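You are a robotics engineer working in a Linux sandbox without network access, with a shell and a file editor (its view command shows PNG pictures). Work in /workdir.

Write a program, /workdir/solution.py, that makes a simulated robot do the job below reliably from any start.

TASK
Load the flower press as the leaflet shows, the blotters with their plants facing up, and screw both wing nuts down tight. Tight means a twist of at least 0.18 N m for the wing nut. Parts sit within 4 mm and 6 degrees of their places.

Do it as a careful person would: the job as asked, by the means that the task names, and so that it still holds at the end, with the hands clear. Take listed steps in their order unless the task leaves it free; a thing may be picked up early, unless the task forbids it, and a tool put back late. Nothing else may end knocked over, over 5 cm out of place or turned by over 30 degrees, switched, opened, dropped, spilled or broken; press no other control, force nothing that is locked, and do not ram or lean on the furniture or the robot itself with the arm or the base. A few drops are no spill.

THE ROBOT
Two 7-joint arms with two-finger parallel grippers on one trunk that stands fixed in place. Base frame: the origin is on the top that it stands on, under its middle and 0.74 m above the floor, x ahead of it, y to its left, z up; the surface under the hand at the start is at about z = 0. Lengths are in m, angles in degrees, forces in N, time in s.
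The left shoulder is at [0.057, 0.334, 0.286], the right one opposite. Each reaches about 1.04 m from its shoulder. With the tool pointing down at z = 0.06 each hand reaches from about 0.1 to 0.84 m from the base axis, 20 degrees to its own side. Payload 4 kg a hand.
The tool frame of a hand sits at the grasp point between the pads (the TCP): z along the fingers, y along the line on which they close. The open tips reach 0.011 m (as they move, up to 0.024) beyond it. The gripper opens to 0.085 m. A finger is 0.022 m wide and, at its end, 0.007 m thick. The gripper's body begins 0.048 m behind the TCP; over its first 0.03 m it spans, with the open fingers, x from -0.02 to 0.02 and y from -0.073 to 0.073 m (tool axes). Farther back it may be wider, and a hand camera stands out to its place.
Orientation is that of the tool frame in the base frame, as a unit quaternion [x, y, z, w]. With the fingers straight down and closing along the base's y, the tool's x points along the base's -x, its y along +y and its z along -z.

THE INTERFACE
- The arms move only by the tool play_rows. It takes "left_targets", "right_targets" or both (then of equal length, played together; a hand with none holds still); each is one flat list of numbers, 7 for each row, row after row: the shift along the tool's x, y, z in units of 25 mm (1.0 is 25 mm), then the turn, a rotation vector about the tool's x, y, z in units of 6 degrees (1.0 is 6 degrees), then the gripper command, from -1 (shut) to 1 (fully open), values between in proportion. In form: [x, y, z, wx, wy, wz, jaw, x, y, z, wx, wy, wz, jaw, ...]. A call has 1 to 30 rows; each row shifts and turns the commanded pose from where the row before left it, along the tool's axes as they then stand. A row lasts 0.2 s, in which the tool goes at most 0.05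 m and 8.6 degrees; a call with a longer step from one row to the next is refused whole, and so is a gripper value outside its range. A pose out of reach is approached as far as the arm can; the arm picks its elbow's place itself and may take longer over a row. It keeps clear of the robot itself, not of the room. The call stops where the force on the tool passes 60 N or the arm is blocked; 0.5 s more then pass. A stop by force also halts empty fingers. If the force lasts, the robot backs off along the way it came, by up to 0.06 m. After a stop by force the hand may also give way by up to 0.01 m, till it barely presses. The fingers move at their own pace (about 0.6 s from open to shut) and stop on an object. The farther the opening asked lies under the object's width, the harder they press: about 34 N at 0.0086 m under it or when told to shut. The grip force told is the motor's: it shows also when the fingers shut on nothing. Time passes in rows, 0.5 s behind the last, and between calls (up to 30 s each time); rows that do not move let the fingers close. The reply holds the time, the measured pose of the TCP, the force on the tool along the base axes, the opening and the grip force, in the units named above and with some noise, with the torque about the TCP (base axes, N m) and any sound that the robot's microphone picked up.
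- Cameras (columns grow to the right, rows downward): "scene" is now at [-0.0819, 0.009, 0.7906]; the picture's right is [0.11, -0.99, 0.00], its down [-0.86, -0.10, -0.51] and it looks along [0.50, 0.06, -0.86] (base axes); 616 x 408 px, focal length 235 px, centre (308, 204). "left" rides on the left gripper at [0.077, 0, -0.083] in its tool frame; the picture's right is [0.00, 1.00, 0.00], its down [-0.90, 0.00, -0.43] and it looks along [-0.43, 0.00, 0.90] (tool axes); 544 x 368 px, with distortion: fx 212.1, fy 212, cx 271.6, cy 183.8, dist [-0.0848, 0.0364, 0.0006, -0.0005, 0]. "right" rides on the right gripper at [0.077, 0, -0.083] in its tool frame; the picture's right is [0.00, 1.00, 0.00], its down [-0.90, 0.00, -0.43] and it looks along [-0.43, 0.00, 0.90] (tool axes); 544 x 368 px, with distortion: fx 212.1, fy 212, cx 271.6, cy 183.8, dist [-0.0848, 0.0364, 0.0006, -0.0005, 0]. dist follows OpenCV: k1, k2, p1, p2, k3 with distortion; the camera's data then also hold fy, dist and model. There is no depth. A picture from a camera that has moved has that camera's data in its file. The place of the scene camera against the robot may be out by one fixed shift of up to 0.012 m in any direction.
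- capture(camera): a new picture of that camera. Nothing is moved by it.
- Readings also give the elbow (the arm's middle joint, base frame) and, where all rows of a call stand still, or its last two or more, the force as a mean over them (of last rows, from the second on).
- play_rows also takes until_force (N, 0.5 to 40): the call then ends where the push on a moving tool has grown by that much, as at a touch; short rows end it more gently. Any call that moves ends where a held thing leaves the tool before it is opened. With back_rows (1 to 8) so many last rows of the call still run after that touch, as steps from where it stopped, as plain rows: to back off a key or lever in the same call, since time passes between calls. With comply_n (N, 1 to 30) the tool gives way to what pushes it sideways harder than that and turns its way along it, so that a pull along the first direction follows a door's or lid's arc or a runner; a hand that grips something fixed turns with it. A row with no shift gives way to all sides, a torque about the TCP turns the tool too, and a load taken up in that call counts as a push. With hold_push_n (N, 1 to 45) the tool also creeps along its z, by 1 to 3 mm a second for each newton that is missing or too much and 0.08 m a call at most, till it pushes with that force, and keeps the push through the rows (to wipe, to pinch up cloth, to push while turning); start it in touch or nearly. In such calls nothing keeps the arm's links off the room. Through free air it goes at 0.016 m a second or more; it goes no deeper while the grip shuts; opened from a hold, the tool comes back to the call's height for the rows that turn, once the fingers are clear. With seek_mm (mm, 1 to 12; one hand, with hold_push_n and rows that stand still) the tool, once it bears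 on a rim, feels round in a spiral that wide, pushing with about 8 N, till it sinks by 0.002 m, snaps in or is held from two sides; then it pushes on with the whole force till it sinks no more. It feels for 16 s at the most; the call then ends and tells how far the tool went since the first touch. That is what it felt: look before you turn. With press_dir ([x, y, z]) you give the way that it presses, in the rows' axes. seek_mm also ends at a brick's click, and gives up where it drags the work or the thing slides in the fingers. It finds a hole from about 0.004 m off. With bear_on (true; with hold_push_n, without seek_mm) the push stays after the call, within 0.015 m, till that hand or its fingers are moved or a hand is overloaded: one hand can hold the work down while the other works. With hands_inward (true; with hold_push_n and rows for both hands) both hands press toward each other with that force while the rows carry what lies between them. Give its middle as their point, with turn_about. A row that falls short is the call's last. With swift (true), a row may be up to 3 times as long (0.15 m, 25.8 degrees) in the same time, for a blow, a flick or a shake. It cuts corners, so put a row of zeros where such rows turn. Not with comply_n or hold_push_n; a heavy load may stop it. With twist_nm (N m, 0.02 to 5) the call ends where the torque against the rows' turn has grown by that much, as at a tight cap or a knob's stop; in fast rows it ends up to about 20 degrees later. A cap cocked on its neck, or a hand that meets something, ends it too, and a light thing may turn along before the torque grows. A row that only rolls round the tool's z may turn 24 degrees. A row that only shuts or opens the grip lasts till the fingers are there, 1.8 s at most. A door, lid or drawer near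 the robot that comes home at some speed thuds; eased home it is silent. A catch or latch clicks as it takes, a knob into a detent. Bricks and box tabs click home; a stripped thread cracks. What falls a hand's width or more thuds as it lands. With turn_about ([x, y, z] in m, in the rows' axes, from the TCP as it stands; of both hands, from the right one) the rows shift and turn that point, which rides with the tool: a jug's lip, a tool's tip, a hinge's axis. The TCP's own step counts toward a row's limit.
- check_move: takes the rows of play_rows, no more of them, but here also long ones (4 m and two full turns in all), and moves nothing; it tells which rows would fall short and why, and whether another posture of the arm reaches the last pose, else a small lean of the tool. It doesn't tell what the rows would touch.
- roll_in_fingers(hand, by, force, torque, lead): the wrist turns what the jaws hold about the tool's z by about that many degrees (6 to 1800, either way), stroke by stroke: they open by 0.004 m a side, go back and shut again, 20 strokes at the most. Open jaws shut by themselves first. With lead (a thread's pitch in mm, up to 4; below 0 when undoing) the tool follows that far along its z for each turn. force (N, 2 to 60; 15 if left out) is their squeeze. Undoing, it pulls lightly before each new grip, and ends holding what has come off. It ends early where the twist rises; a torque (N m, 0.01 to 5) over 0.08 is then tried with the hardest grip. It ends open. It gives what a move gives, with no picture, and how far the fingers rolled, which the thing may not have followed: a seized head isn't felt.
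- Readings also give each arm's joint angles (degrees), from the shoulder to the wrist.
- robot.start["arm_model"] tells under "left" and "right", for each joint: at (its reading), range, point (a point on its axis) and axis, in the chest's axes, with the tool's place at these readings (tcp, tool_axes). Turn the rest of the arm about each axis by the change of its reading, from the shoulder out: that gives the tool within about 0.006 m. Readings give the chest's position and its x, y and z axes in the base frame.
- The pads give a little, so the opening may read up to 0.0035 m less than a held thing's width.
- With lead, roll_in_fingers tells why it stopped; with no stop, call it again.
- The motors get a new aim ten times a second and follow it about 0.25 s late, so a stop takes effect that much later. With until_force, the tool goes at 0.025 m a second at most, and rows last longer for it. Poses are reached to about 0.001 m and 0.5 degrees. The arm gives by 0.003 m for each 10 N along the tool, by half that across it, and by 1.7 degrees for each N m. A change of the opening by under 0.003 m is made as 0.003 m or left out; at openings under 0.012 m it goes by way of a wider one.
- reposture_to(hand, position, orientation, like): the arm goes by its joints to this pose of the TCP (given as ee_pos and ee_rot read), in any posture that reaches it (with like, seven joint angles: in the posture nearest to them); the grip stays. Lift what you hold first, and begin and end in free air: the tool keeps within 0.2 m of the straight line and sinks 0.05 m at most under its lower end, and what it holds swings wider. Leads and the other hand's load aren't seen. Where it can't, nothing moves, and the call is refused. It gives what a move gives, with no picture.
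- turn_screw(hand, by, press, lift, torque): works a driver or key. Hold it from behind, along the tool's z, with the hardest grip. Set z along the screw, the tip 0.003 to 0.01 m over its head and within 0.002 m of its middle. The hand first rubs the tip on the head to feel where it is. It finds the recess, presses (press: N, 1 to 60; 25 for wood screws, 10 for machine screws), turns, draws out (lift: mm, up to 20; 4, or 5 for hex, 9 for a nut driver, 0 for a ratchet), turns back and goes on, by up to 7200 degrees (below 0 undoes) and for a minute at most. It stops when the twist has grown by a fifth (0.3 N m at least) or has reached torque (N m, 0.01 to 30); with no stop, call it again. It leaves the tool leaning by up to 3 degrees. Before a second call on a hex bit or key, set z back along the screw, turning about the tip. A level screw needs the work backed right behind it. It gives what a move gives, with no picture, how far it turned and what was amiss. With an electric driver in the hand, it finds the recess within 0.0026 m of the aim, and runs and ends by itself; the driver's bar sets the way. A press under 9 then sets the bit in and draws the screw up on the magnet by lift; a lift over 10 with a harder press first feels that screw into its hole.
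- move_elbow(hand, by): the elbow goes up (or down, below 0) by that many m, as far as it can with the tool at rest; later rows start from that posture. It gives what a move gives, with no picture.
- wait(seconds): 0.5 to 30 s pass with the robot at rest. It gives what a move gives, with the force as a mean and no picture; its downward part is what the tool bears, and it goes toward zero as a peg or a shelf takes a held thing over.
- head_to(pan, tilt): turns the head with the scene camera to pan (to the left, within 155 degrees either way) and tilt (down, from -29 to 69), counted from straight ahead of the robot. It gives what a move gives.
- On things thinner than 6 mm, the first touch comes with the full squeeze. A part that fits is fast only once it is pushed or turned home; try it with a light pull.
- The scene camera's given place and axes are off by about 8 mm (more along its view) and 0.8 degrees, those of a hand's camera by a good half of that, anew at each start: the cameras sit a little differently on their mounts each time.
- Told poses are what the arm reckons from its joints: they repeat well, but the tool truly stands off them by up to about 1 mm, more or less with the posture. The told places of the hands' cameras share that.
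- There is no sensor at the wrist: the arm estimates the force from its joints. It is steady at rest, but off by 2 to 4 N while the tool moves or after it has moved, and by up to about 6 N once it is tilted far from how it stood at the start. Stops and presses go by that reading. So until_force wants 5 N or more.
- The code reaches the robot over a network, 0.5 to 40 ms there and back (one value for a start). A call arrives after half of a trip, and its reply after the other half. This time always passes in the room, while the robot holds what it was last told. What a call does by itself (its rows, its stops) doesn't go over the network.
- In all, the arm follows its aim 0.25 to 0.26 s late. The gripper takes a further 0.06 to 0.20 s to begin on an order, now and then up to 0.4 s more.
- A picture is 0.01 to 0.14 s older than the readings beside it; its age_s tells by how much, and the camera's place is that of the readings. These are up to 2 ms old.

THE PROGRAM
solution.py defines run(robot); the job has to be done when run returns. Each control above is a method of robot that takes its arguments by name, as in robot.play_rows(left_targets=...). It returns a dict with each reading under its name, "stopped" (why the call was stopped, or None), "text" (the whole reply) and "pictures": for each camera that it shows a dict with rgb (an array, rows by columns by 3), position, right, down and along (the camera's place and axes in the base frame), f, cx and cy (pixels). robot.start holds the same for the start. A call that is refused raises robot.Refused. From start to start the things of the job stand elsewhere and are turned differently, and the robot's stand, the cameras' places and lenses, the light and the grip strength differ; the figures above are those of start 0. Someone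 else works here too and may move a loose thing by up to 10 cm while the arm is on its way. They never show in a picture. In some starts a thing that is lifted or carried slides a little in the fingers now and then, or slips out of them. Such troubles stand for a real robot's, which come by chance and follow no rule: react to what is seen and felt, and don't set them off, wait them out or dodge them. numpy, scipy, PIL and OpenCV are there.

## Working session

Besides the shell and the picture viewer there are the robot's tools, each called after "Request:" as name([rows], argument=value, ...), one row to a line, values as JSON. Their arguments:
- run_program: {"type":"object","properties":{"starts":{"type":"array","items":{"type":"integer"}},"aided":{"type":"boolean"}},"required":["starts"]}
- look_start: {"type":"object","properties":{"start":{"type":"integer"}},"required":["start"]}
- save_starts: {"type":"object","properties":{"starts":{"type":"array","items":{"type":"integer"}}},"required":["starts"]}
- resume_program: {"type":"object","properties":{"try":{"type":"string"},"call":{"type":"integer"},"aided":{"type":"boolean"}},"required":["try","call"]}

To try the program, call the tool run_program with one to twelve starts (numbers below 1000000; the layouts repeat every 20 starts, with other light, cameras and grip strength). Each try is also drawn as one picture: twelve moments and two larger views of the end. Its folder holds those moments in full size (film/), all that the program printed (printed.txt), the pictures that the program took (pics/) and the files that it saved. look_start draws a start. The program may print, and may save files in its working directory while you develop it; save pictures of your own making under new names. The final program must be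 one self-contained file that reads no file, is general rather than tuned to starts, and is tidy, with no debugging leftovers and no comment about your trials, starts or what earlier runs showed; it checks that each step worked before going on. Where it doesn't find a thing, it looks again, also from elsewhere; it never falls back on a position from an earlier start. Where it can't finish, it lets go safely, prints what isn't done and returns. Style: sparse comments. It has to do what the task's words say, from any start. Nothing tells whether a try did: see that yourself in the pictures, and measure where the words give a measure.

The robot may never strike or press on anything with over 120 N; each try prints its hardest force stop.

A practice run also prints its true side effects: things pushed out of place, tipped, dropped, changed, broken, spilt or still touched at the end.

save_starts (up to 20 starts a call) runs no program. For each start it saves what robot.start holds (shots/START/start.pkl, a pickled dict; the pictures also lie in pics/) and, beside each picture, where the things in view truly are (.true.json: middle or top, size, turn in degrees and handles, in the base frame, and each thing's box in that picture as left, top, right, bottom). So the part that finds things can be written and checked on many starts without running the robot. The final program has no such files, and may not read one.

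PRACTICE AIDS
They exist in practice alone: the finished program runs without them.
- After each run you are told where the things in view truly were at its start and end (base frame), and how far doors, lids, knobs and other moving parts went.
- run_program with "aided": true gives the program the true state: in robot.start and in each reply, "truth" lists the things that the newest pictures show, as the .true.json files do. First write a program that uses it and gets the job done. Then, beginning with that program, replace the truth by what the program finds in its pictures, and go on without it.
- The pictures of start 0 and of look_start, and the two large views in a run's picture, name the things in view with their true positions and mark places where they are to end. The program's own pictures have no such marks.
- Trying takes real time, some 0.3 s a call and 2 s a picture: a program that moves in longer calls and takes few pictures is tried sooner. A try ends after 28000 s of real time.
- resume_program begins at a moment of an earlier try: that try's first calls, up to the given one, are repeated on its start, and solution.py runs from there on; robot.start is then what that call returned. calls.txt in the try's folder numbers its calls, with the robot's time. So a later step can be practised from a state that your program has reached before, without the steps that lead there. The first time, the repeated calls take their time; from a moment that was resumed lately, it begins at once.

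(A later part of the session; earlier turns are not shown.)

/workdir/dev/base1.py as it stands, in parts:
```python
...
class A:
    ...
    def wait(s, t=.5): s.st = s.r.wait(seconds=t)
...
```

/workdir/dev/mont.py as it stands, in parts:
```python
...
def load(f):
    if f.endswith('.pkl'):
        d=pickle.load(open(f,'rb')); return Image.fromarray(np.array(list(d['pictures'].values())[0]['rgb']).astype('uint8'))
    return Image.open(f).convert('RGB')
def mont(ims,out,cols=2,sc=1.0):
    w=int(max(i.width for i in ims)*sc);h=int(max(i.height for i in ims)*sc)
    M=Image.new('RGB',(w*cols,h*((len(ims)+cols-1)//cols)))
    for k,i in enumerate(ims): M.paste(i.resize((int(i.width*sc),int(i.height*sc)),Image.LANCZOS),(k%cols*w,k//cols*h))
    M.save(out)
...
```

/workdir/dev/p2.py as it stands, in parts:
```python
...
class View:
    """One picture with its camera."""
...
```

View /workdir/runs/013_start0/film.png

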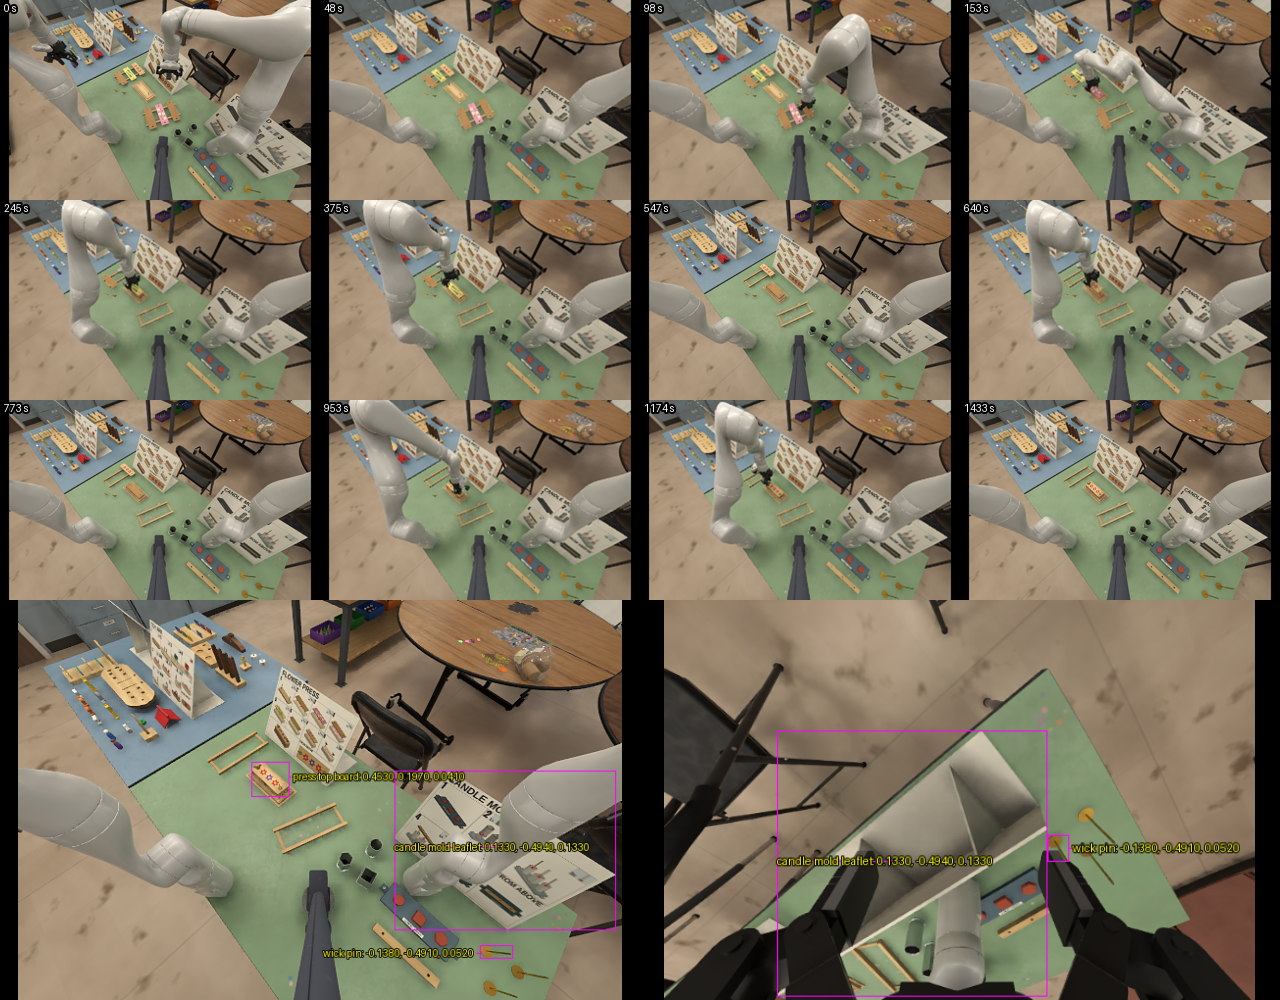

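```bash
cd /workdir/runs/013_start0 && cut -c1-215 log.txt | sed -n '150,215p' | grep -v "move_elbow" | sed 's/ gap 0.0[0-9]* j \[.*\] call/ call/'
```

```text
 398.8   look 55 left (555.5 432.7 120.0 yaw 41.9 lean 0.2) call 370
 398.8   locate card (561.6 426.2 18.0 yaw 43.4 tilt 1.0) q 0.97 match 0.73 TRUE corrugated card [0.561, 0.428, 0.016] yaw -137.0 tilt 0 z [0.014, 0.018]
 398.8   choose left for (561.6 426.2 18.0 yaw 43.4 tilt 1.0) grasp (552.9 418.1 29.9 yaw 43.4 lean 1.0) roll 33 give roll 66 cost 0.2
 410.1   lower True (551.4 418.8 30.2 yaw 43.1 lean 1.0) miss [-0.6  -1.48 -0.31  0.27 -0.31  0.28] F [0.3, -0.4, -0.8]
 411.9   grip 0.0510 0.054 6.5
 417.7   look 56 left (443.1 187.6 116.4 yaw 45.0 lean 0.7) call 388
 417.7   reseat 1.44 q 0.96 [ 0.21 -1.34  0.57  0.18 -0.09 -0.05] (453.0 195.8 104.9 yaw 45.3 tilt 0.4) TRUE corrugated card [0.452, 0.197, 0.103] yaw -135.0 tilt 1 z [0.1, 0.105]
 418.9   look 57 left (443.2 187.6 116.4 yaw 45.0 lean 0.7) call 390
 418.9   reseat 4.07 q 0.80 [ 3.98 -0.02  0.93 -0.02  1.07  0.08] (455.9 198.6 105.8 yaw 45.3 tilt 1.3) TRUE corrugated card [0.452, 0.197, 0.103] yaw -135.0 tilt 1 z [0.1, 0.105]
 428.4   look 58 left (439.3 185.0 77.1 yaw 45.0 lean 1.0) call 402
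 428.4   reseat inf q 0.57 [-0.04 -0.26  0.1   0.18  0.03  0.15] (452.4 195.9 67.0 yaw 45.5 tilt 0.3) TRUE corrugated card [0.449, 0.194, 0.064] yaw -135.0 tilt 2 z [0.059, 0.068]
 430.6   look 59 left (439.3 185.1 114.3 yaw 45.0 lean 1.0) call 405
 430.6   reseat 0.69 q 0.76 [ 0.65  0.04 -0.28  0.21  0.24  0.03] (452.7 196.7 103.9 yaw 45.4 tilt 0.1) TRUE corrugated card [0.449, 0.195, 0.101] yaw -135.0 tilt 2 z [0.096, 0.105]
 436.0   look 60 left (438.9 184.7 77.0 yaw 45.0 lean 0.9) call 412
 436.0   reseat inf q 0.63 [-2.71 -0.13  0.43  0.16 -1.23 -0.22] (450.5 194.3 67.0 yaw 45.1 tilt 1.3) TRUE corrugated card [0.449, 0.194, 0.063] yaw -135.0 tilt 2 z [0.059, 0.068]
 438.2   look 61 left (438.5 184.7 113.9 yaw 45.0 lean 0.9) call 415
 438.2   reseat 0.68 q 0.74 [ 0.6   0.09  0.58  0.16  0.17 -0.05] (452.2 196.8 104.0 yaw 45.3 tilt 0.4) TRUE corrugated card [0.448, 0.194, 0.1] yaw -135.0 tilt 2 z [0.096, 0.105]
 441.9   look 62 left (438.5 184.1 76.4 yaw 45.0 lean 1.3) call 420
 441.9   reseat inf q 0.58 [-0.3  -0.28 -0.07 -0.02  0.25  0.14] (452.3 195.8 66.6 yaw 45.5 tilt 0.1) TRUE corrugated card [0.448, 0.194, 0.063] yaw -135.0 tilt 1 z [0.058, 0.067]
 444.1   look 63 left (438.6 184.6 113.2 yaw 45.0 lean 1.3) call 423
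 444.1   reseat 0.44 q 0.74 [ 0.02 -0.18 -0.4   0.03  0.57 -0.04] (452.6 196.6 103.0 yaw 45.3 tilt 0.4) TRUE corrugated card [0.448, 0.194, 0.099] yaw -135.0 tilt 1 z [0.095, 0.104]
 453.7   look 64 left (437.9 184.1 77.7 yaw 45.0 lean 1.6) call 435
 453.7   reseat inf q 0.60 [ 0.78 -0.15  0.79  0.06  0.09  0.27] (452.6 196.5 68.4 yaw 45.5 tilt 0.3) TRUE corrugated card [0.448, 0.194, 0.064] yaw -135.0 tilt 1 z [0.06, 0.068]
 455.9   look 65 left (438.0 184.6 114.3 yaw 45.0 lean 1.6) call 438
 455.9   reseat 0.71 q 0.76 [-0.67  0.1   0.06  0.13  0.31 -0.09] (451.5 196.2 104.3 yaw 45.2 tilt 0.4) TRUE corrugated card [0.448, 0.194, 0.101] yaw -135.0 tilt 1 z [0.097, 0.105]
 459.6   look 66 left (438.7 184.5 77.0 yaw 45.0 lean 1.6) call 443
 459.6   reseat 2.99 q 0.71 [-2.91 -0.05 -0.54  0.01 -1.07  0.14] (450.2 194.0 66.5 yaw 45.3 tilt 0.6) TRUE corrugated card [0.448, 0.194, 0.064] yaw -135.0 tilt 1 z [0.059, 0.068]
 461.8   look 67 left (440.6 186.8 114.7 yaw 45.0 lean 1.1) call 446
 461.8   reseat 0.32 q 0.84 [ 0.29  0.06 -0.07  0.04  0.2  -0.01] (452.2 196.4 103.9 yaw 45.3 tilt 0.3) TRUE corrugated card [0.45, 0.196, 0.101] yaw -135.0 tilt 1 z [0.098, 0.104]
 471.3   look 68 left (440.7 186.2 77.8 yaw 45.0 lean 1.1) call 458
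 471.3   reseat 2.13 q 0.87 [-2.09 -0.13 -0.12  0.05 -0.87 -0.01] (450.9 194.2 66.9 yaw 45.3 tilt 0.7) TRUE corrugated card [0.45, 0.196, 0.064] yaw -135.0 tilt 1 z [0.061, 0.067]
 473.5   look 69 left (442.7 187.9 114.4 yaw 45.0 lean 0.5) call 461
 473.5   reseat 0.36 q 0.95 [-0.02  0.16 -0.5  -0.04  0.37 -0.02] (452.6 195.9 102.8 yaw 45.3 tilt 0.6) TRUE corrugated card [0.452, 0.197, 0.101] yaw -135.0 tilt 0 z [0.098, 0.103]
 483.1   look 70 left (442.8 187.8 78.6 yaw 44.5 lean 0.4) call 473
 483.1   reseat 0.36 q 0.82 [ 0.08 -0.14  0.44  0.1  -0.38  0.  ] (453.0 195.8 67.5 yaw 44.8 tilt 0.3) TRUE corrugated card [0.452, 0.197, 0.065] yaw -135.0 tilt 0 z [0.062, 0.067]
 484.3   lower True (442.7 188.0 65.1 yaw 44.5 lean 0.5) miss [ 0.32  0.41 -0.    0.11 -0.27  0.36] F [0.3, 0.3, 0.0]
 485.3   look 71 left (442.7 188.1 65.0 yaw 44.5 lean 0.5) call 476
 485.3   reseat 0.69 q 0.78 [ 0.05  0.07 -1.    0.03  0.79 -0.1 ] (452.8 196.1 52.8 yaw 44.7 tilt 1.1) TRUE corrugated card [0.452, 0.197, 0.051] yaw -135.0 tilt 0 z [0.049, 0.054]
 486.5   lower True (442.8 187.8 52.4 yaw 44.5 lean 0.5) miss [ 0.25  0.62  0.25  0.11 -0.27  0.36] F [-0.8, 1.4, 2.3]
 488.1   grip 0.0660 0.0664 0.1
 492.0   look 72 left (453.1 196.1 129.3 yaw 45.0 lean 0.4) call 483
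 492.0   on_top card True q 0.86 match 0.73 [-0.41 -0.51  0.28  0.3   0.85 -0.42]
 492.0 STEP w top board call 483
 492.0   choose left for (684.9 303.2 26.0 yaw 42.0 tilt 0.0) grasp (684.9 303.2 35.3 yaw 42.0 lean 0.0) roll 44 give roll 64 cost 0.0
 497.8   look 73 left (685.0 302.6 125.3 yaw 42.2 lean 0.2) call 489
 497.8   locate top board (683.4 295.2 27.0 yaw 43.2 tilt 0.1) q 1.00 match 0.97 TRUE press top board [0.683, 0.297, 0.02] yaw -137.0 tilt 0 z [0.014, 0.026]
 497.8   choose left for (683.4 295.2 27.0 yaw 43.2 tilt 0.1) grasp (683.4 295.2 36.2 yaw 43.2 lean 0.1) roll 46 give roll 64 cost 0.0
 509.1   lower True (683.8 295.0 37.1 yaw 43.7 lean 0.1) miss [ 0.14  0.42 -0.86  0.1  -0.07 -0.44] F [-0.5, 0.2, 0.7]
 510.8   grip 0.0495 0.054 13.6
 516.5   look 74 left (453.6 195.6 122.5 yaw 45.9 lean 0.2) call 507
 516.5   reseat 2.12 q 0.98 [ 0.39 -1.41 -0.75  0.08  0.41  0.54] (454.7 194.7 111.6 yaw 46.0 tilt 0.7) TRUE press top board [0.454, 0.196, 0.105] yaw -134.0 tilt 0 z [0.099, 0.112]
 517.6   look 75 left (453.7 195.6 122.6 yaw 45.9 lean 0.2) call 509
 517.6   reseat inf q 0.63 [ 9.73  0.51  2.03  0.23  2.64 -0.62] (461.2 202.1 113.6 yaw 45.4 tilt 3.3) TRUE press top board [0.454, 0.196, 0.105] yaw -134.0 tilt 0 z [0.099, 0.112]
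 517.6   SETBACK in lay the top board sits badly in the fingers
 517.6 BACK OFF
 524.0   lower True (683.2 295.1 37.5 yaw 43.8 lean 0.2) miss [-0.23 -0.07 -0.26 -0.09  0.1  -0.54] F [-1.3, 0.1, -0.2]
 525.6   grip 0.0660 0.0664 0.0
 529.0   grip 0.0744 0.0745 0.1
 533.8   look 76 left (452.5 195.2 131.0 yaw 45.5 lean 0.1) call 521
 533.8   on_top top board False q 0.85 match -0.13 [ -0.47  -0.69 -10.83   0.17   0.11  -0.39]
 547.2   choose left for (684.9 303.2 26.0 yaw 42.0 tilt 0.0) grasp (684.9 303.2 35.3 yaw 42.0 lean 0.0) roll 44 give roll 64 cost 0.0
 559.1   look 78 left (685.4 303.3 124.7 yaw 42.2 lean 0.1) call 534
 559.1   locate top board (683.9 294.2 26.7 yaw 43.7 tilt 0.2) q 1.00 match 0.96 TRUE press top board [0.683, 0.296, 0.02] yaw -137.0 tilt 0 z [0.014, 0.026]
 559.1   choose left for (683.9 294.2 26.7 yaw 43.7 tilt 0.2) grasp (683.9 294.2 35.9 yaw 43.7 lean 0.2) roll 47 give roll 64 cost 0.0
 568.2   lower True (684.0 293.6 36.7 yaw 43.5 lean 0.1) miss [-0.38  0.52 -0.75  0.14  0.18  0.13] F [-0.5, 1.3, -0.1]
```

```bash
cd /workdir/runs/013_start0 && grep -n "STEP" log.txt; awk 'NR>=280' log.txt | cut -c1-215 | grep -v "move_elbow\|grip 0.04\|grip 0.009" | head -90; cat ../../dev/common.py; cat ../../dev/mont.py
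```

```text
1:   0.0 STEP find_press call 0
15:  79.0 STEP w card call 49
33: 118.2 STEP w daisy blotter call 87
53: 157.5 STEP w card call 129
71: 195.1 STEP w fern blotter call 169
92: 257.5 STEP w card call 218
192: 492.0 STEP w top board call 483
302: 832.7 STEP w -1 call 763
323: 899.2 STEP w -1 call 836
369:1098.4 STEP w 1 call 993
382:1139.6 STEP w 1 call 1035
 785.5   look 100 left (689.6 298.1 126.2 yaw 41.9 lean 0.3) gap 0.0851 j [12.9, 53.9, 24.4, 57.2, -20.4, 72.9, -33.5] call 710
 785.5   locate top board (686.7 289.9 26.8 yaw 43.8 tilt 0.6) q 1.00 match 0.97 TRUE press top board [0.686, 0.291, 0.02] yaw -136.0 tilt 0 z [0.014, 0.026]
 785.5   choose left for (686.7 289.9 26.8 yaw 43.8 tilt 0.6) grasp (686.7 290.0 36.1 yaw 43.8 lean 0.6) roll 47 give roll 64 cost 0.0
 796.8   lower True (686.5 289.1 36.1 yaw 43.6 lean 0.6) miss [-0.75  0.54 -0.01  0.05 -0.12  0.25] F [-0.3, 0.5, 1.6]
 804.5   look 101 left (452.5 195.9 121.5 yaw 45.1 lean 0.6) gap 0.054 j [37.8, 29.6, 26.8, 108.5, -17.6, 46.5, -46.7] call 728
 804.5   reseat 1.64 q 0.97 [ 0.28 -1.46 -0.58  0.19  0.35 -0.1 ] (453.7 195.2 111.3 yaw 45.3 tilt 0.7) TRUE press top board [0.453, 0.196, 0.105] yaw -135.0 tilt 1 z [0.099, 0.112]
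 805.6   look 102 left (452.5 195.9 121.6 yaw 45.1 lean 0.6) gap 0.054 j [37.8, 29.6, 26.8, 108.5, -17.6, 46.5, -46.7] call 730
 805.6   reseat 0.14 q 0.99 [-0.08 -0.11  0.03  0.14 -0.01 -0.  ] (453.7 195.0 111.5 yaw 45.3 tilt 0.8) TRUE press top board [0.453, 0.196, 0.105] yaw -135.0 tilt 1 z [0.099, 0.112]
 812.7   look 103 left (451.1 197.2 84.8 yaw 45.0 lean 0.6) gap 0.054 j [36.3, 33.0, 24.6, 111.6, -20.1, 39.5, -44.5] call 739
 812.7   reseat 0.97 q 0.82 [-0.03  0.3   1.    0.06 -0.77  0.33] (452.2 196.5 75.7 yaw 45.5 tilt 1.1) TRUE press top board [0.452, 0.198, 0.068] yaw -135.0 tilt 1 z [0.061, 0.076]
 814.9   look 104 left (451.1 197.0 121.4 yaw 44.7 lean 0.3) gap 0.054 j [37.1, 29.0, 26.2, 109.3, -17.7, 45.6, -45.8] call 742
 814.9   reseat 0.85 q 0.97 [ 0.02 -0.04 -1.12  0.09  0.85 -0.3 ] (452.2 196.2 111.2 yaw 44.9 tilt 0.5) TRUE press top board [0.451, 0.197, 0.105] yaw -135.0 tilt 0 z [0.099, 0.111]
 823.7   look 105 left (451.0 196.7 84.7 yaw 45.0 lean 0.5) gap 0.054 j [35.5, 32.7, 23.9, 111.9, -20.6, 38.9, -44.0] call 753
 823.7   reseat 0.24 q 0.92 [-0.04 -0.13 -0.14 -0.07  0.2   0.08] (452.3 195.8 74.3 yaw 45.3 tilt 0.4) TRUE press top board [0.452, 0.197, 0.068] yaw -135.0 tilt 0 z [0.062, 0.075]
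 824.9   lower True (451.0 197.4 71.5 yaw 45.0 lean 0.5) miss [ 0.31 -0.4   0.88 -0.2  -0.35 -0.16] F [-0.9, 0.2, -0.1]
 825.9   look 106 left (451.4 197.4 72.0 yaw 45.0 lean 0.5) gap 0.054 j [35.9, 34.4, 24.8, 112.5, -23.2, 37.3, -41.5] call 756
 825.9   reseat 0.30 q 0.92 [-0.1  -0.24 -0.08 -0.   -0.15  0.02] (452.8 196.3 61.6 yaw 45.3 tilt 0.3) TRUE press top board [0.452, 0.198, 0.056] yaw -135.0 tilt 0 z [0.049, 0.062]
 827.1   lower True (451.5 197.2 57.9 yaw 45.0 lean 0.5) miss [ 0.53  0.1   0.48 -0.2  -0.35 -0.16] F [0.7, -0.2, 1.1]
 828.7   grip 0.0660 0.0664 0.1
 832.7   look 107 left (452.5 196.7 130.0 yaw 45.1 lean 0.2) gap 0.0851 j [38.7, 28.6, 28.5, 108.6, -18.4, 47.3, -45.7] call 763
 832.7   on_top top board True q 0.96 match 0.94 [0.48 0.01 0.45 0.09 0.31 0.16]
 832.7 STEP w -1 call 763
 832.7   choose left for (424.4 434.8 0.0 yaw 0.0 tilt 0.0) grasp (424.4 434.8 27.3 yaw 0.0 lean 0.0) roll -16 give roll 13 cost 0.0
 836.8   look 108 left (424.5 435.5 86.8 yaw 0.2 lean 0.4) gap 0.0851 j [-5.7, 28.9, 14.4, 117.0, -11.9, 35.7, 27.9] call 768
 836.8   locate wing nut (427.8 432.5 0.0 yaw 64.8 tilt 0.0) q 0.88  TRUE wing nut [0.427, 0.434, 0.009] yaw 65.0 tilt 0 z [0.0, 0.018]
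 836.8   choose left for (427.8 432.5 0.0 yaw 64.8 tilt 0.0) grasp (427.8 432.5 27.3 yaw 64.8 lean 0.0) roll 49 give roll 13 cost 0.0
 841.0   look 109 left (427.4 432.9 86.4 yaw 64.8 lean 0.3) gap 0.0851 j [7.3, 31.3, 32.0, 117.2, -26.0, 38.6, -23.2] call 773
 841.0   locate wing nut (427.5 433.0 0.0 yaw 65.1 tilt 0.0) q 0.95  TRUE wing nut [0.427, 0.434, 0.009] yaw 65.0 tilt 0 z [0.0, 0.018]
 841.0   choose left for (427.5 433.0 0.0 yaw 65.1 tilt 0.0) grasp (427.5 433.0 27.3 yaw 65.1 lean 0.0) roll 49 give roll 13 cost 0.0
 852.0   lower True (426.9 432.9 26.9 yaw 65.1 lean 0.1) miss [-0.36 -0.45  0.4   0.1   0.06 -0.02] F [0.6, -0.4, 0.1]
 853.6   grip 0.0000 0.0123 33.6
 868.0   look 110 left (403.5 146.6 91.4 yaw -14.8 lean 0.3) gap 0.0123 j [35.4, 28.8, 10.5, 115.3, -8.8, 36.4, -4.3] call 800
 869.5    call 801 play_rows stopped in row 3 (left hand): the force on the tool changed by as much as was asked; the commanded pose now lies on the row's line, as far along as the tool got | left joints allow a tur
 869.5   lower False (404.5 145.9 86.2 yaw -14.8 lean 0.3) miss [ 1.37  0.08 -5.7  -0.31  0.08 -0.02] F [0.2, 1.0, 3.2]
 878.9   look 111 left (404.1 145.9 91.4 yaw -14.8 lean 0.2) gap 0.0123 j [36.0, 29.0, 10.8, 114.9, -8.3, 36.8, -5.1] call 813
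 880.1   lower True (405.2 145.5 85.6 yaw -14.8 lean 0.3) miss [ 0.75  0.29 -5.1   0.15  0.02 -0.02] F [-2.6, 0.5, 11.3]
 883.7   look 112 left (402.1 146.7 91.0 yaw -14.8 lean 0.4) gap 0.0123 j [35.4, 28.7, 10.2, 115.7, -8.7, 36.0, -4.5] call 819
 885.1    call 820 play_rows stopped in row 3 (left hand): the force on the tool changed by as much as was asked; the commanded pose now lies on the row's line, as far along as the tool got | left joints allow a tur
 885.1   lower False (401.0 146.5 86.8 yaw -14.8 lean 0.4) miss [-0.76  0.4  -6.3  -0.28  0.31 -0.02] F [-0.4, 1.5, 2.6]
 894.5   look 113 left (404.6 147.7 91.2 yaw -14.8 lean 0.4) gap 0.0123 j [35.3, 29.1, 10.4, 114.7, -8.3, 37.1, -4.7] call 832
 895.7   lower True (404.1 147.2 83.9 yaw -14.9 lean 0.4) miss [-0.05  0.14 -3.4   0.26  0.01  0.09] F [-1.6, 1.8, 5.0]
 897.5   grip 0.0280 0.028 0.1
 899.2 STEP w -1 call 836
 910.2   lower True (403.3 146.4 80.2 yaw -14.8 lean 0.3) miss [ 0.34 -0.04  0.6  -0.04 -0.34 -0.04] F [-0.7, -0.1, 0.6]
 914.0   stroke True roll -90 z 79.9 gap 0.0115 grip 9.4 M [-0.06, -0.04, 0.06] F [0.9, 0.3, -0.6] j [14.1, 32.0, -19.2, 115.0, 17.3, 35.8, 73.6]
 928.3   stroke True roll -90 z 80.4 gap 0.012 grip 9.5 M [-0.12, -0.14, 0.09] F [1.1, 3.5, -0.8] j [14.2, 32.0, -19.2, 114.9, 17.9, 35.8, 73.2]
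 941.0   stroke True roll -90 z 79.8 gap 0.012 grip 8.9 M [0.04, 0.07, -0.05] F [2.5, 3.1, -0.5] j [14.1, 32.1, -19.2, 114.8, 17.7, 35.8, 73.3]
 953.4   stroke True roll -90 z 79.1 gap 0.012 grip 8.6 M [-0.12, -0.03, -0.04] F [2.0, 4.2, 0.1] j [13.9, 32.1, -19.3, 115.1, 17.9, 35.4, 73.2]
 969.3   stroke True roll -90 z 79.4 gap 0.0115 grip 7.9 M [-0.07, -0.13, 0.13] F [0.8, 3.3, 1.2] j [14.0, 32.1, -19.3, 114.9, 17.8, 35.7, 73.5]
 986.9   stroke True roll -90 z 78.4 gap 0.012 grip 8.6 M [0.16, -0.09, 0.05] F [2.3, 1.5, -0.1] j [14.1, 32.3, -19.3, 115.0, 18.5, 35.4, 72.8]
 999.4   stroke True roll -91 z 78.0 gap 0.012 grip 8.8 M [-0.42, 0.0, 0.01] F [2.2, 5.7, -1.1] j [14.3, 32.3, -18.6, 114.9, 17.2, 35.4, 74.2]
1012.0   stroke True roll -90 z 77.6 gap 0.012 grip 8.8 M [0.08, -0.23, 0.04] F [1.4, 3.2, 0.7] j [14.4, 32.4, -18.9, 114.7, 17.8, 35.7, 73.5]
1024.9   stroke True roll -90 z 77.4 gap 0.012 grip 8.4 M [-0.21, 0.03, 0.15] F [3.3, 3.7, 0.0] j [14.5, 32.3, -18.9, 115.1, 18.3, 35.2, 72.8]
1037.3   stroke True roll -90 z 76.6 gap 0.012 grip 8.5 M [-0.12, -0.26, -0.03] F [0.2, 2.8, 0.3] j [13.8, 32.6, -19.6, 114.9, 18.6, 35.4, 72.8]
1049.8   stroke True roll -90 z 76.2 gap 0.012 grip 8.9 M [-0.04, -0.08, 0.04] F [1.4, 1.6, 1.2] j [14.2, 32.6, -19.3, 115.1, 18.7, 35.2, 72.4]
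1062.6   stroke True roll -90 z 75.7 gap 0.012 grip 8.3 M [-0.16, -0.12, 0.04] F [3.3, 3.2, -0.8] j [13.9, 32.7, -19.5, 115.0, 18.5, 35.2, 72.6]
1076.6   stroke True roll -89 z 75.3 gap 0.014 grip 13.8 M [-0.18, 0.06, 0.37] F [2.5, 3.1, -0.6] j [14.7, 32.6, -18.5, 115.1, 17.6, 35.1, 72.5]
1094.3    call 989 play_rows stopped in row 6 (left hand): the torque grew by the amount asked; the commanded pose is now the measured one | left joints allow a turn about the tool's z of: [260.0, -220.0] stopped in
1094.3   stroke False roll 20 z 75.0 gap 0.0151 grip 33.1 M [0.12, -0.14, 0.9] F [-0.2, -0.9, -0.3] j [35.8, 31.0, 11.0, 115.8, -10.0, 34.7, -9.6]
1098.4 STEP w 1 call 993
1098.4   choose left for (410.7 365.3 0.0 yaw 0.0 tilt 0.0) grasp (410.7 365.3 27.3 yaw 0.0 lean 0.0) roll -6 give roll -4 cost 0.0
1102.8   look 114 left (411.6 365.0 87.3 yaw 0.3 lean 0.1) gap 0.0851 j [4.4, 26.4, 13.7, 122.0, -11.3, 32.7, 17.2] call 999
1102.8   locate wing nut (413.5 360.8 0.0 yaw 85.3 tilt 0.0) q 0.88  TRUE wing nut [0.413, 0.363, 0.009] yaw 84.0 tilt 0 z [0.0, 0.018]
1102.8   choose left for (413.5 360.8 0.0 yaw 85.3 tilt 0.0) grasp (413.5 360.8 27.3 yaw 85.3 lean 0.0) roll 80 give roll -4 cost 0.0
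1107.6   look 115 left (413.9 360.7 87.6 yaw 85.5 lean 0.2) gap 0.0851 j [22.1, 29.6, 36.9, 122.4, -29.3, 36.9, -50.2] call 1004
1107.6   locate wing nut (412.8 362.2 0.0 yaw 84.9 tilt 0.0) q 0.88  TRUE wing nut [0.413, 0.363, 0.009] yaw 84.0 tilt 0 z [0.0, 0.018]
1107.6   choose left for (412.8 362.2 0.0 yaw 84.9 tilt 0.0) grasp (412.8 362.2 27.3 yaw 84.9 lean 0.0) roll 80 give roll -4 cost 0.0
1118.6   lower True (412.6 361.9 27.9 yaw 85.1 lean 0.2) miss [-0.34 -0.17 -0.6   0.01  0.16 -0.19] F [0.5, -0.3, 1.0]
1120.4   grip 0.0000 0.0123 33.7
1135.2   look 116 left (501.3 246.2 90.4 yaw -14.7 lean 0.1) gap 0.0123 j [17.5, 34.5, 10.3, 103.8, -8.7, 42.4, 12.1] call 1031
1136.3   lower True (501.2 247.0 80.2 yaw -14.7 lean 0.1) miss [-0.49 -1.14  0.1   0.11 -0.18  0.03] F [-1.4, 2.8, 0.1]
1137.9   grip 0.0280 0.028 0.1
1139.6 STEP w 1 call 1035
1150.7   lower True (501.3 245.5 80.4 yaw -14.8 lean 0.5) miss [-0.35  0.29  0.4  -0.45  0.06 -0.04] F [1.7, 0.7, 1.2]
1154.2   stroke True roll -90 z 80.6 gap 0.0115 grip 9.9 M [-0.3, 0.03, 0.09] F [0.8, 1.8, 1.4] j [1.2, 36.5, -13.7, 103.5, 11.8, 41.3, 79.8]
1166.5   stroke True roll -91 z 81.0 gap 0.0115 grip 8.9 M [-0.14, -0.14, 0.09] F [0.7, 2.9, 1.0] j [0.9, 36.5, -14.0, 103.5, 12.5, 41.1, 79.5]
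1184.8   stroke True roll -91 z 80.5 gap 0.012 grip 9.3 M [-0.26, -0.25, 0.05] F [-0.4, 3.2, -0.6] j [1.1, 36.7, -14.2, 103.2, 13.2, 41.6, 78.9]
1197.4   stroke True roll -90 z 80.1 gap 0.0115 grip 8.8 M [0.01, -0.18, 0.01] F [0.4, 2.0, 0.1] j [1.6, 36.6, -13.5, 103.4, 12.7, 41.2, 79.2]
1215.9   stroke True roll -90 z 79.2 gap 0.0115 grip 9.0 M [-0.13, 0.05, 0.02] F [1.3, 3.3, -0.1] j [2.2, 36.7, -12.9, 103.3, 12.4, 41.4, 79.2]
1234.3   stroke True roll -90 z 78.6 gap 0.0115 grip 9.2 M [-0.19, -0.17, 0.11] F [1.0, 4.2, 3.1] j [2.0, 36.8, -12.9, 103.3, 12.0, 41.3, 79.7]
1252.0   stroke True roll -90 z 78.4 gap 0.0115 grip 9.1 M [-0.14, -0.06, 0.02] F [1.0, 4.3, -0.2] j [1.5, 36.8, -13.6, 103.5, 12.7, 41.0, 79.0]
1270.5   stroke True roll -91 z 77.9 gap 0.012 grip 9.0 M [0.15, -0.15, -0.01] F [0.7, 2.6, -0.7] j [2.1, 36.8, -12.5, 103.3, 11.4, 41.0, 80.4]
1288.6   stroke True roll -91 z 76.9 gap 0.0115 grip 8.7 M [0.0, 0.12, 0.05] F [1.8, 3.3, 0.6] j [1.4, 37.1, -13.4, 103.2, 12.2, 41.2, 79.6]
1307.2   stroke True roll -91 z 76.4 gap 0.0115 grip 9.1 M [-0.1, -0.11, 0.06] F [1.3, 3.4, -0.1] j [2.1, 36.9, -12.7, 103.6, 12.0, 40.7, 80.0]
1325.5   stroke True roll -91 z 76.1 gap 0.0115 grip 8.7 M [-0.06, -0.05, 0.04] F [0.4, 2.5, 1.5] j [1.1, 37.1, -13.8, 103.4, 12.6, 40.8, 79.6]
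1343.8   stroke True roll -91 z 75.9 gap 0.0115 grip 8.8 M [-0.04, -0.18, 0.02] F [0.7, 2.1, 0.1] j [1.4, 37.1, -13.4, 103.4, 12.2, 40.8, 79.8]
1356.4   stroke True roll -90 z 75.1 gap 0.0132 grip 12.6 M [-0.26, -0.17, 0.42] F [0.7, 3.8, -0.5] j [1.9, 37.1, -13.0, 103.5, 12.3, 40.7, 79.0]
1371.3    call 1233 play_rows stopped in row 6 (left hand): the torque grew by the amount asked; the commanded pose is now the measured one | left joints allow a turn about the tool's z of: [260.0, -210.0] stopped i
1371.3   stroke False roll 26 z 74.6 gap 0.0165 grip 21.3 M [-0.29, -0.06, 0.62] F [0.4, 2.2, -0.2] j [23.9, 37.1, 19.4, 104.2, -17.0, 42.1, -10.2]
1374.8    call 1237 play_rows stopped in row 3 (left hand): the torque grew by the amount asked; the commanded pose is now the measured one | left joints allow a turn about the tool's z of: [230.0, -230.0] stopped i
import sys,pickle,json,glob,numpy as np,cv2
sys.path.insert(0,'/workdir/dev')
from mont import mont
from PIL import Image, ImageDraw
def proj(p,pts):
    R=np.array([p['right'],p['down'],p['along']]); c=(np.array(pts,float).reshape(-1,3)-p['position'])@R.T
    K=np.array([[p['f'],0,p['cx']],[0,p.get('fy',p['f']),p['cy']],[0,0,1]])
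    return cv2.projectPoints(c,np.zeros(3),np.zeros(3),K,np.array(p.get('dist',[0]*5),float))[0].reshape(-1,2),c[:,2]
def data(s): return pickle.load(open(f'/workdir/runs/011_start{s}/data.pkl','rb'))
STARTS=(0,2,9,10,13,18)
exec(open('/workdir/dev/p1.py').read()+'\n'+open('/workdir/dev/p2.py').read())
np.set_printoptions(precision=2,suppress=True,linewidth=170)
KIND={'corrugated card':'card','daisy blotter':'daisy blotter','fern blotter':'fern blotter','press top board':'top board','wing nut':'wing nut','press bottom board':'press','flower press leaflet':'leaflet'}
def tpose(t):
    k=KIND[t['name']]; z=t['centre'][2]+THICKNESS[k]/2 if k in THICKNESS else 0
    if k in THICKNESS and t['tilt']==0: z=t['foot_top_z'][1]
    return shift(*t['centre'][:2],z)@turn(z=t['yaw'])
def six(p): return np.r_[place(p)*1000,rotation_of(p)]
def draw(view,items,sc=3,crop=None,label=''):
    im=cv2.resize(view.rgb.clip(0,255).astype('uint8'),None,fx=sc,fy=sc,interpolation=cv2.INTER_CUBIC); allp=[]
    for pose,parts in items:
        if not len(parts): continue
        pts,n=view.outline(pose,parts); px=(view.project(apply(pose,pts))+.5)*sc-.5; allp+=list(px)
        for p in px: cv2.circle(im,(int(round(p[0])),int(round(p[1]))),1,(0,0,255),-1)
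    im=Image.fromarray(im)
    if crop and allp:
        c=(np.min(allp,0)+np.max(allp,0))/2; im=im.crop((c[0]-crop[0]/2,c[1]-crop[1]/2,c[0]+crop[0]/2,c[1]+crop[1]/2))
    ImageDraw.Draw(im).text((5,5),label,fill=(255,0,0))
    return im
import sys,pickle,numpy as np
from PIL import Image
def load(f):
    if f.endswith('.pkl'):
        d=pickle.load(open(f,'rb')); return Image.fromarray(np.array(list(d['pictures'].values())[0]['rgb']).astype('uint8'))
    return Image.open(f).convert('RGB')
def mont(ims,out,cols=2,sc=1.0):
    w=int(max(i.width for i in ims)*sc);h=int(max(i.height for i in ims)*sc)
    M=Image.new('RGB',(w*cols,h*((len(ims)+cols-1)//cols)))
    for k,i in enumerate(ims): M.paste(i.resize((int(i.width*sc),int(i.height*sc)),Image.LANCZOS),(k%cols*w,k//cols*h))
    M.save(out)
if __name__=='__main__':
    mont([load(f) for f in sys.argv[4:]],sys.argv[1],int(sys.argv[2]),float(sys.argv[3]))
```

```bash
cd /workdir/dev && cat >> common.py <<'EOF'
def views(run):
    return pickle.load(open(glob.glob(f'/workdir/runs/{run}/views.pkl')[0],'rb'))
def mkview(d,tc=None):
    return View(d['picture'],d['mount'],tc if tc is not None else np.log([140,160,120.]),d['tool'])
EOF
cat > show.py <<'EOF'
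from common import *
V=views(sys.argv[1]); cols=int(sys.argv[2]); sc=float(sys.argv[3]); ims=[]
for n in sys.argv[4:]:
    im=Image.fromarray(np.array(V[int(n)]['picture']['rgb']).astype('uint8')); ImageDraw.Draw(im).text((5,5),n,fill=(255,0,0)); ims.append(im)
mont(ims,'/tmp/m.png',cols,sc)
EOF
python3 show.py 013_start0 2 1.5 110 113 116 32 34 103; tail -n 22 ../runs/013_start0/log.txt | cut -c1-200 | grep -v "grip 0.00"
```

```text
1371.3   stroke False roll 26 z 74.6 gap 0.0165 grip 21.3 M [-0.29, -0.06, 0.62] F [0.4, 2.2, -0.2] j [23.9, 37.1, 19.4, 104.2, -17.0, 42.1, -10.2]
1374.8    call 1237 play_rows stopped in row 3 (left hand): the torque grew by the amount asked; the commanded pose is now the measured one | left joints allow a turn about the tool's z of: [230.0, -2
1374.8   stroke False roll 2 z 74.5 gap 0.0165 grip 21.0 M [-0.14, 0.05, 0.6] F [1.8, 1.4, -1.0] j [19.0, 36.6, 12.4, 103.9, -10.9, 41.1, 8.0]
1378.2    call 1241 play_rows stopped in row 3 (left hand): the torque grew by the amount asked; the commanded pose is now the measured one | left joints allow a turn about the tool's z of: [220.0, -2
1378.2   stroke False roll -8 z 74.2 gap 0.0143 grip 13.0 M [-0.21, 0.02, 0.4] F [3.2, 1.9, -0.4] j [16.8, 36.2, 9.0, 104.3, -7.9, 40.1, 15.6]
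1383.2   stroke True roll -91 z 76.5 gap 0.016 grip 21.4 M [-0.07, -0.32, 0.38] F [4.6, 3.8, 0.7] j [0.8, 37.0, -14.5, 103.8, 14.1, 40.3, 78.2]
1386.5   grip 0.0440 0.0437 0.0
1400.5    call 1261 play_rows stopped in row 3 (left hand): the torque grew by the amount asked; the commanded pose is now the measured one | left joints allow a turn about the tool's z of: [310.0, -1
1400.5   stroke False roll 82 z 75.5 gap 0.0179 grip 29.5 M [0.02, -0.22, 0.53] F [-0.7, 8.2, 2.5] j [32.0, 39.0, 32.9, 105.0, -28.3, 44.5, -56.1]
1402.9 BACK OFF
1405.1   grip 0.0259 0.0269 0.0
1413.2    call 1270 move_elbow None | left hand out of reach, approached as far as the arm can: row 1
1416.4   lower True (501.4 245.9 80.4 yaw -88.5 lean 0.2) miss [-0.22  0.3   0.4  -0.16  0.16  0.15] F [-0.2, 0.5, 0.1]
1418.9   stroke True roll -89 z 80.4 gap 0.0171 grip 23.3 M [-0.19, -0.03, 0.68] F [1.1, 2.0, 0.5] j [2.8, 36.3, -11.3, 103.5, 10.0, 41.1, 80.3]
1421.9   grip 0.0440 0.044 0.0
1432.7    call 1284 move_elbow None | left hand out of reach, approached as far as the arm can: row 1
```

View /tmp/m.png

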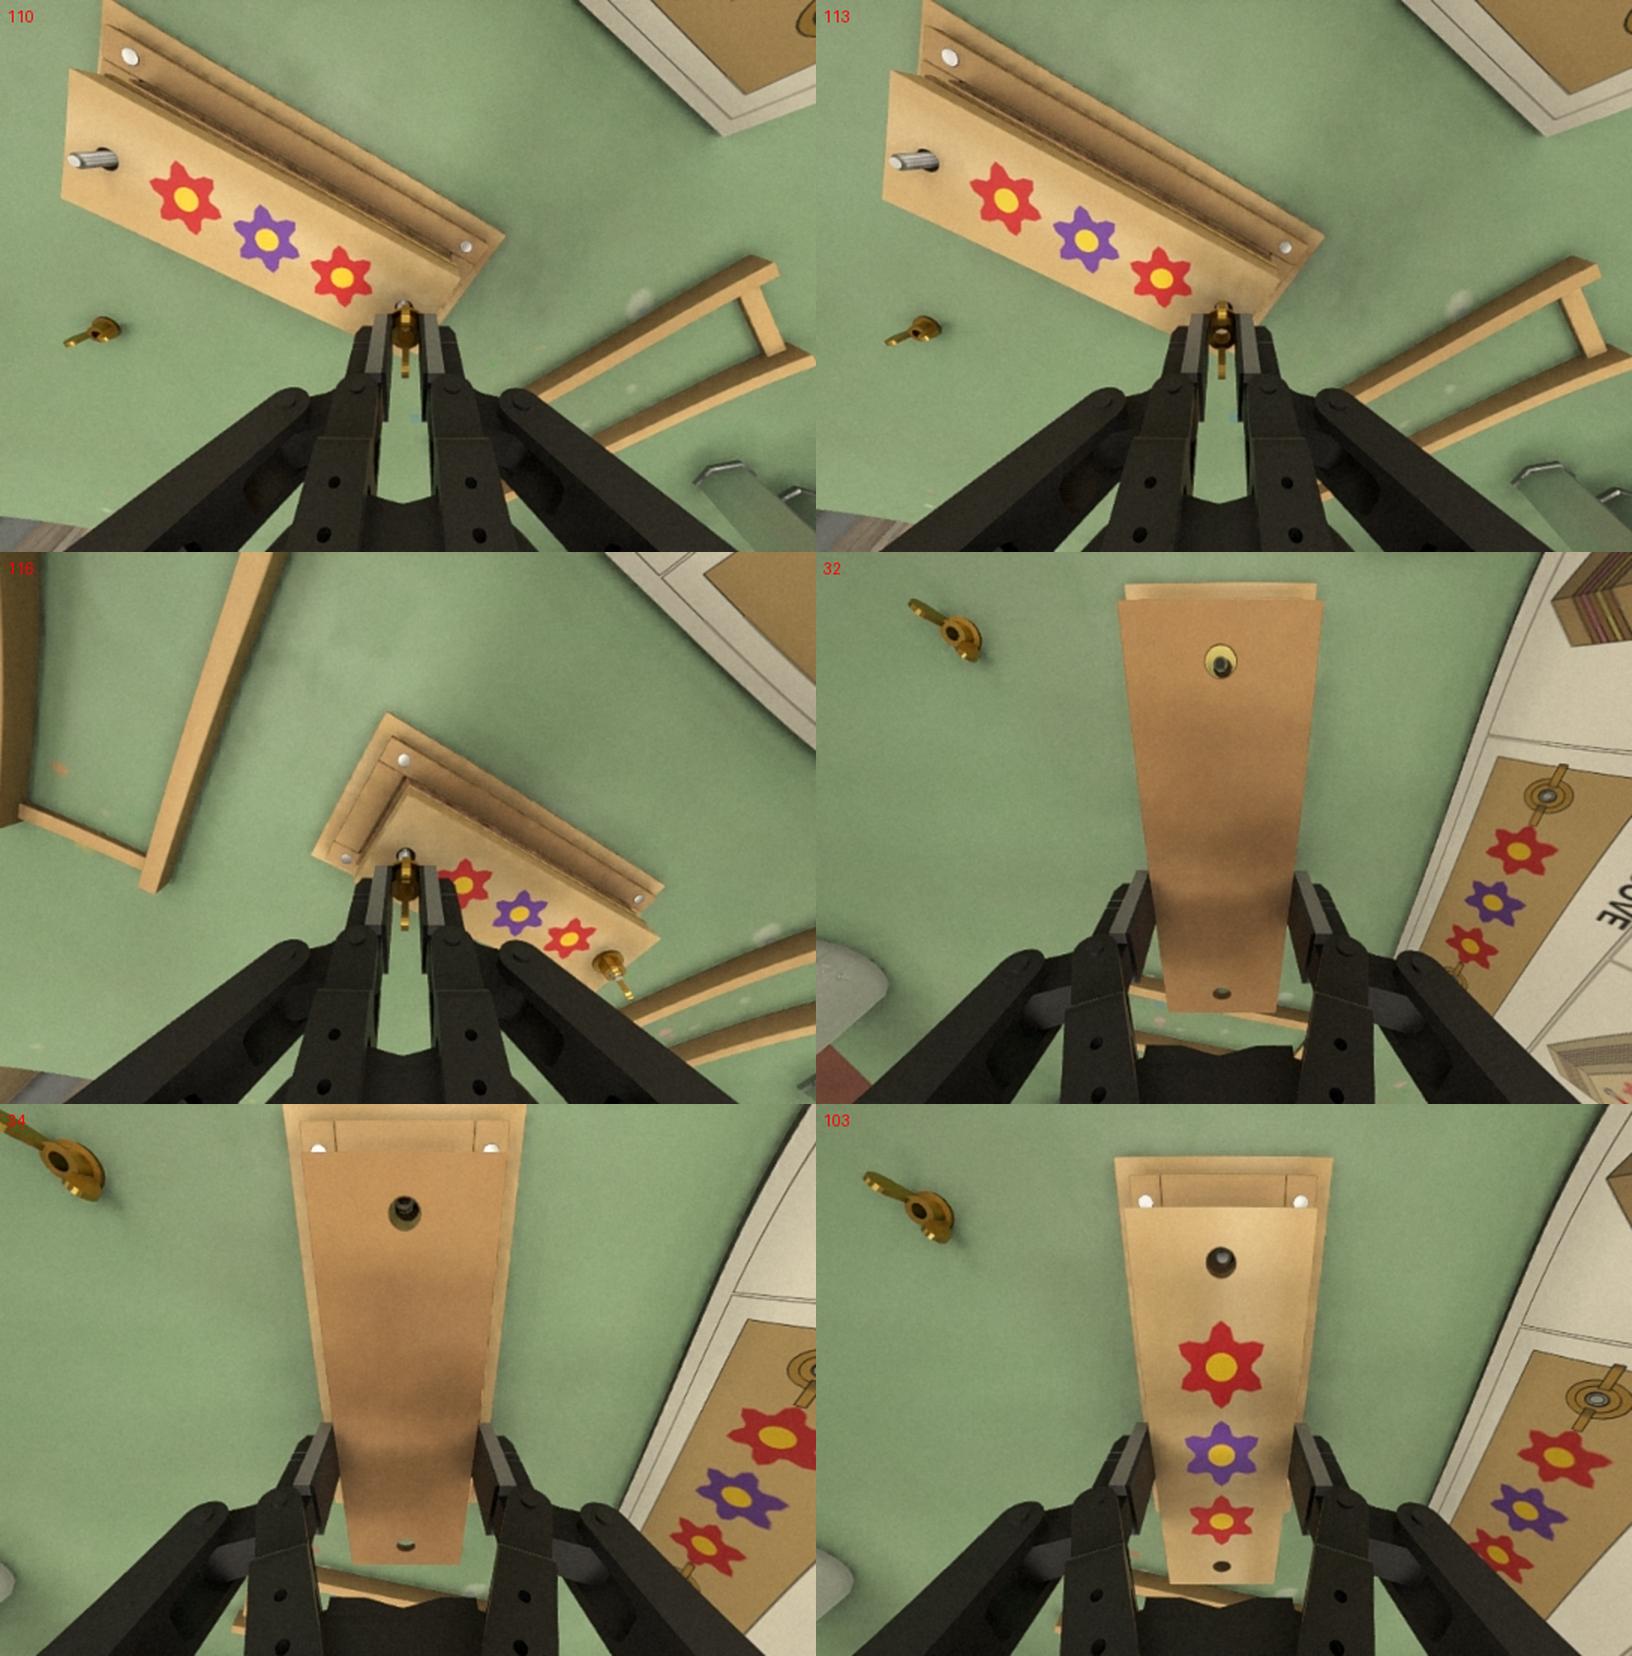

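```bash
cd /workdir/runs/013_start0 && sed -n '1215,1245p' calls.txt | cut -c1-150; sed -n '970,993p' calls.txt | cut -c1-100
```

```text
1215 1349.8 s play_rows
1216 1350.5 s play_rows
1217 1351.5 s wait
1218 1352.6 s play_rows
1219 1353.3 s play_rows
1220 1356.4 s play_rows
1221 1357.4 s wait
1222 1358.5 s play_rows
1223 1359.2 s play_rows
1224 1362.3 s play_rows
1225 1363.0 s play_rows
1226 1364.0 s wait
1227 1364.7 s play_rows
1228 1365.7 s wait
1229 1366.4 s play_rows
1230 1367.4 s wait
1231 1368.5 s play_rows
1232 1369.2 s play_rows
1233 1371.3 s play_rows
1234 1372.3 s wait
1235 1373.0 s play_rows
1236 1373.7 s play_rows
1237 1374.8 s play_rows
1238 1375.8 s wait
1239 1376.5 s play_rows
1240 1377.2 s play_rows
1241 1378.2 s play_rows
1242 1379.2 s wait
1243 1379.9 s play_rows
1244 1380.6 s play_rows
1245 1383.2 s play_rows
970 1071.9 s wait
971 1072.8 s play_rows
972 1073.5 s play_rows
973 1076.6 s play_rows
974 1077.6 s wait
975 1078.7 s play_rows
976 1079.4 s play_rows
977 1082.5 s play_rows
978 1083.2 s play_rows
979 1084.2 s wait
980 1084.9 s play_rows
981 1085.9 s wait
982 1086.7 s play_rows
983 1087.7 s wait
984 1088.4 s play_rows
985 1089.4 s wait
986 1090.1 s play_rows
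987 1091.2 s play_rows
988 1091.9 s play_rows
989 1094.3 s play_rows
990 1095.3 s wait
991 1096.4 s play_rows
992 1097.1 s play_rows
993 1098.4 s play_rows
```

```bash
cd /workdir && cat > solution.py <<'EOF'
import numpy as np
from scipy.spatial.transform import Rotation
def run(robot):
    def rep(tag, pic=True):
        r = robot.wait(seconds=0.5)
        T = robot.capture(camera='left').get('truth', []) if pic else []
        R = Rotation.from_quat(r['left_ee_rot']).as_matrix()
        print(tag, 'yaw %.0f' % np.degrees(np.arctan2(R[1,0],R[0,0])), 'z', r['left_ee_pos'][2], r['left_finger_gap'], r['left_gripper_force'], r['left_moment'][2], [(t['yaw'], t['foot_top_z'][0]) for t in T if 'nut' in t['name']], [(t['tilt'],t['foot_top_z'][1]) for t in T if 'top b' in t['name']])
        return r
    def roll(a, g):
        r = robot.play_rows(left_targets=[0,0,0,0,0,a/12,g]*2)
        if 'ound' in r['text'] or 'crack' in r['text']: print(r['text'][:300])
    rep('start')
    for i in range(22):
        roll(10, -1); r = rep(i)
        if r['left_moment'][2] > 1.6: break
    for i in range(8):
        roll(-15, -1); rep(-i)
    print(r['text'])
EOF
```

```text
(no output)
```

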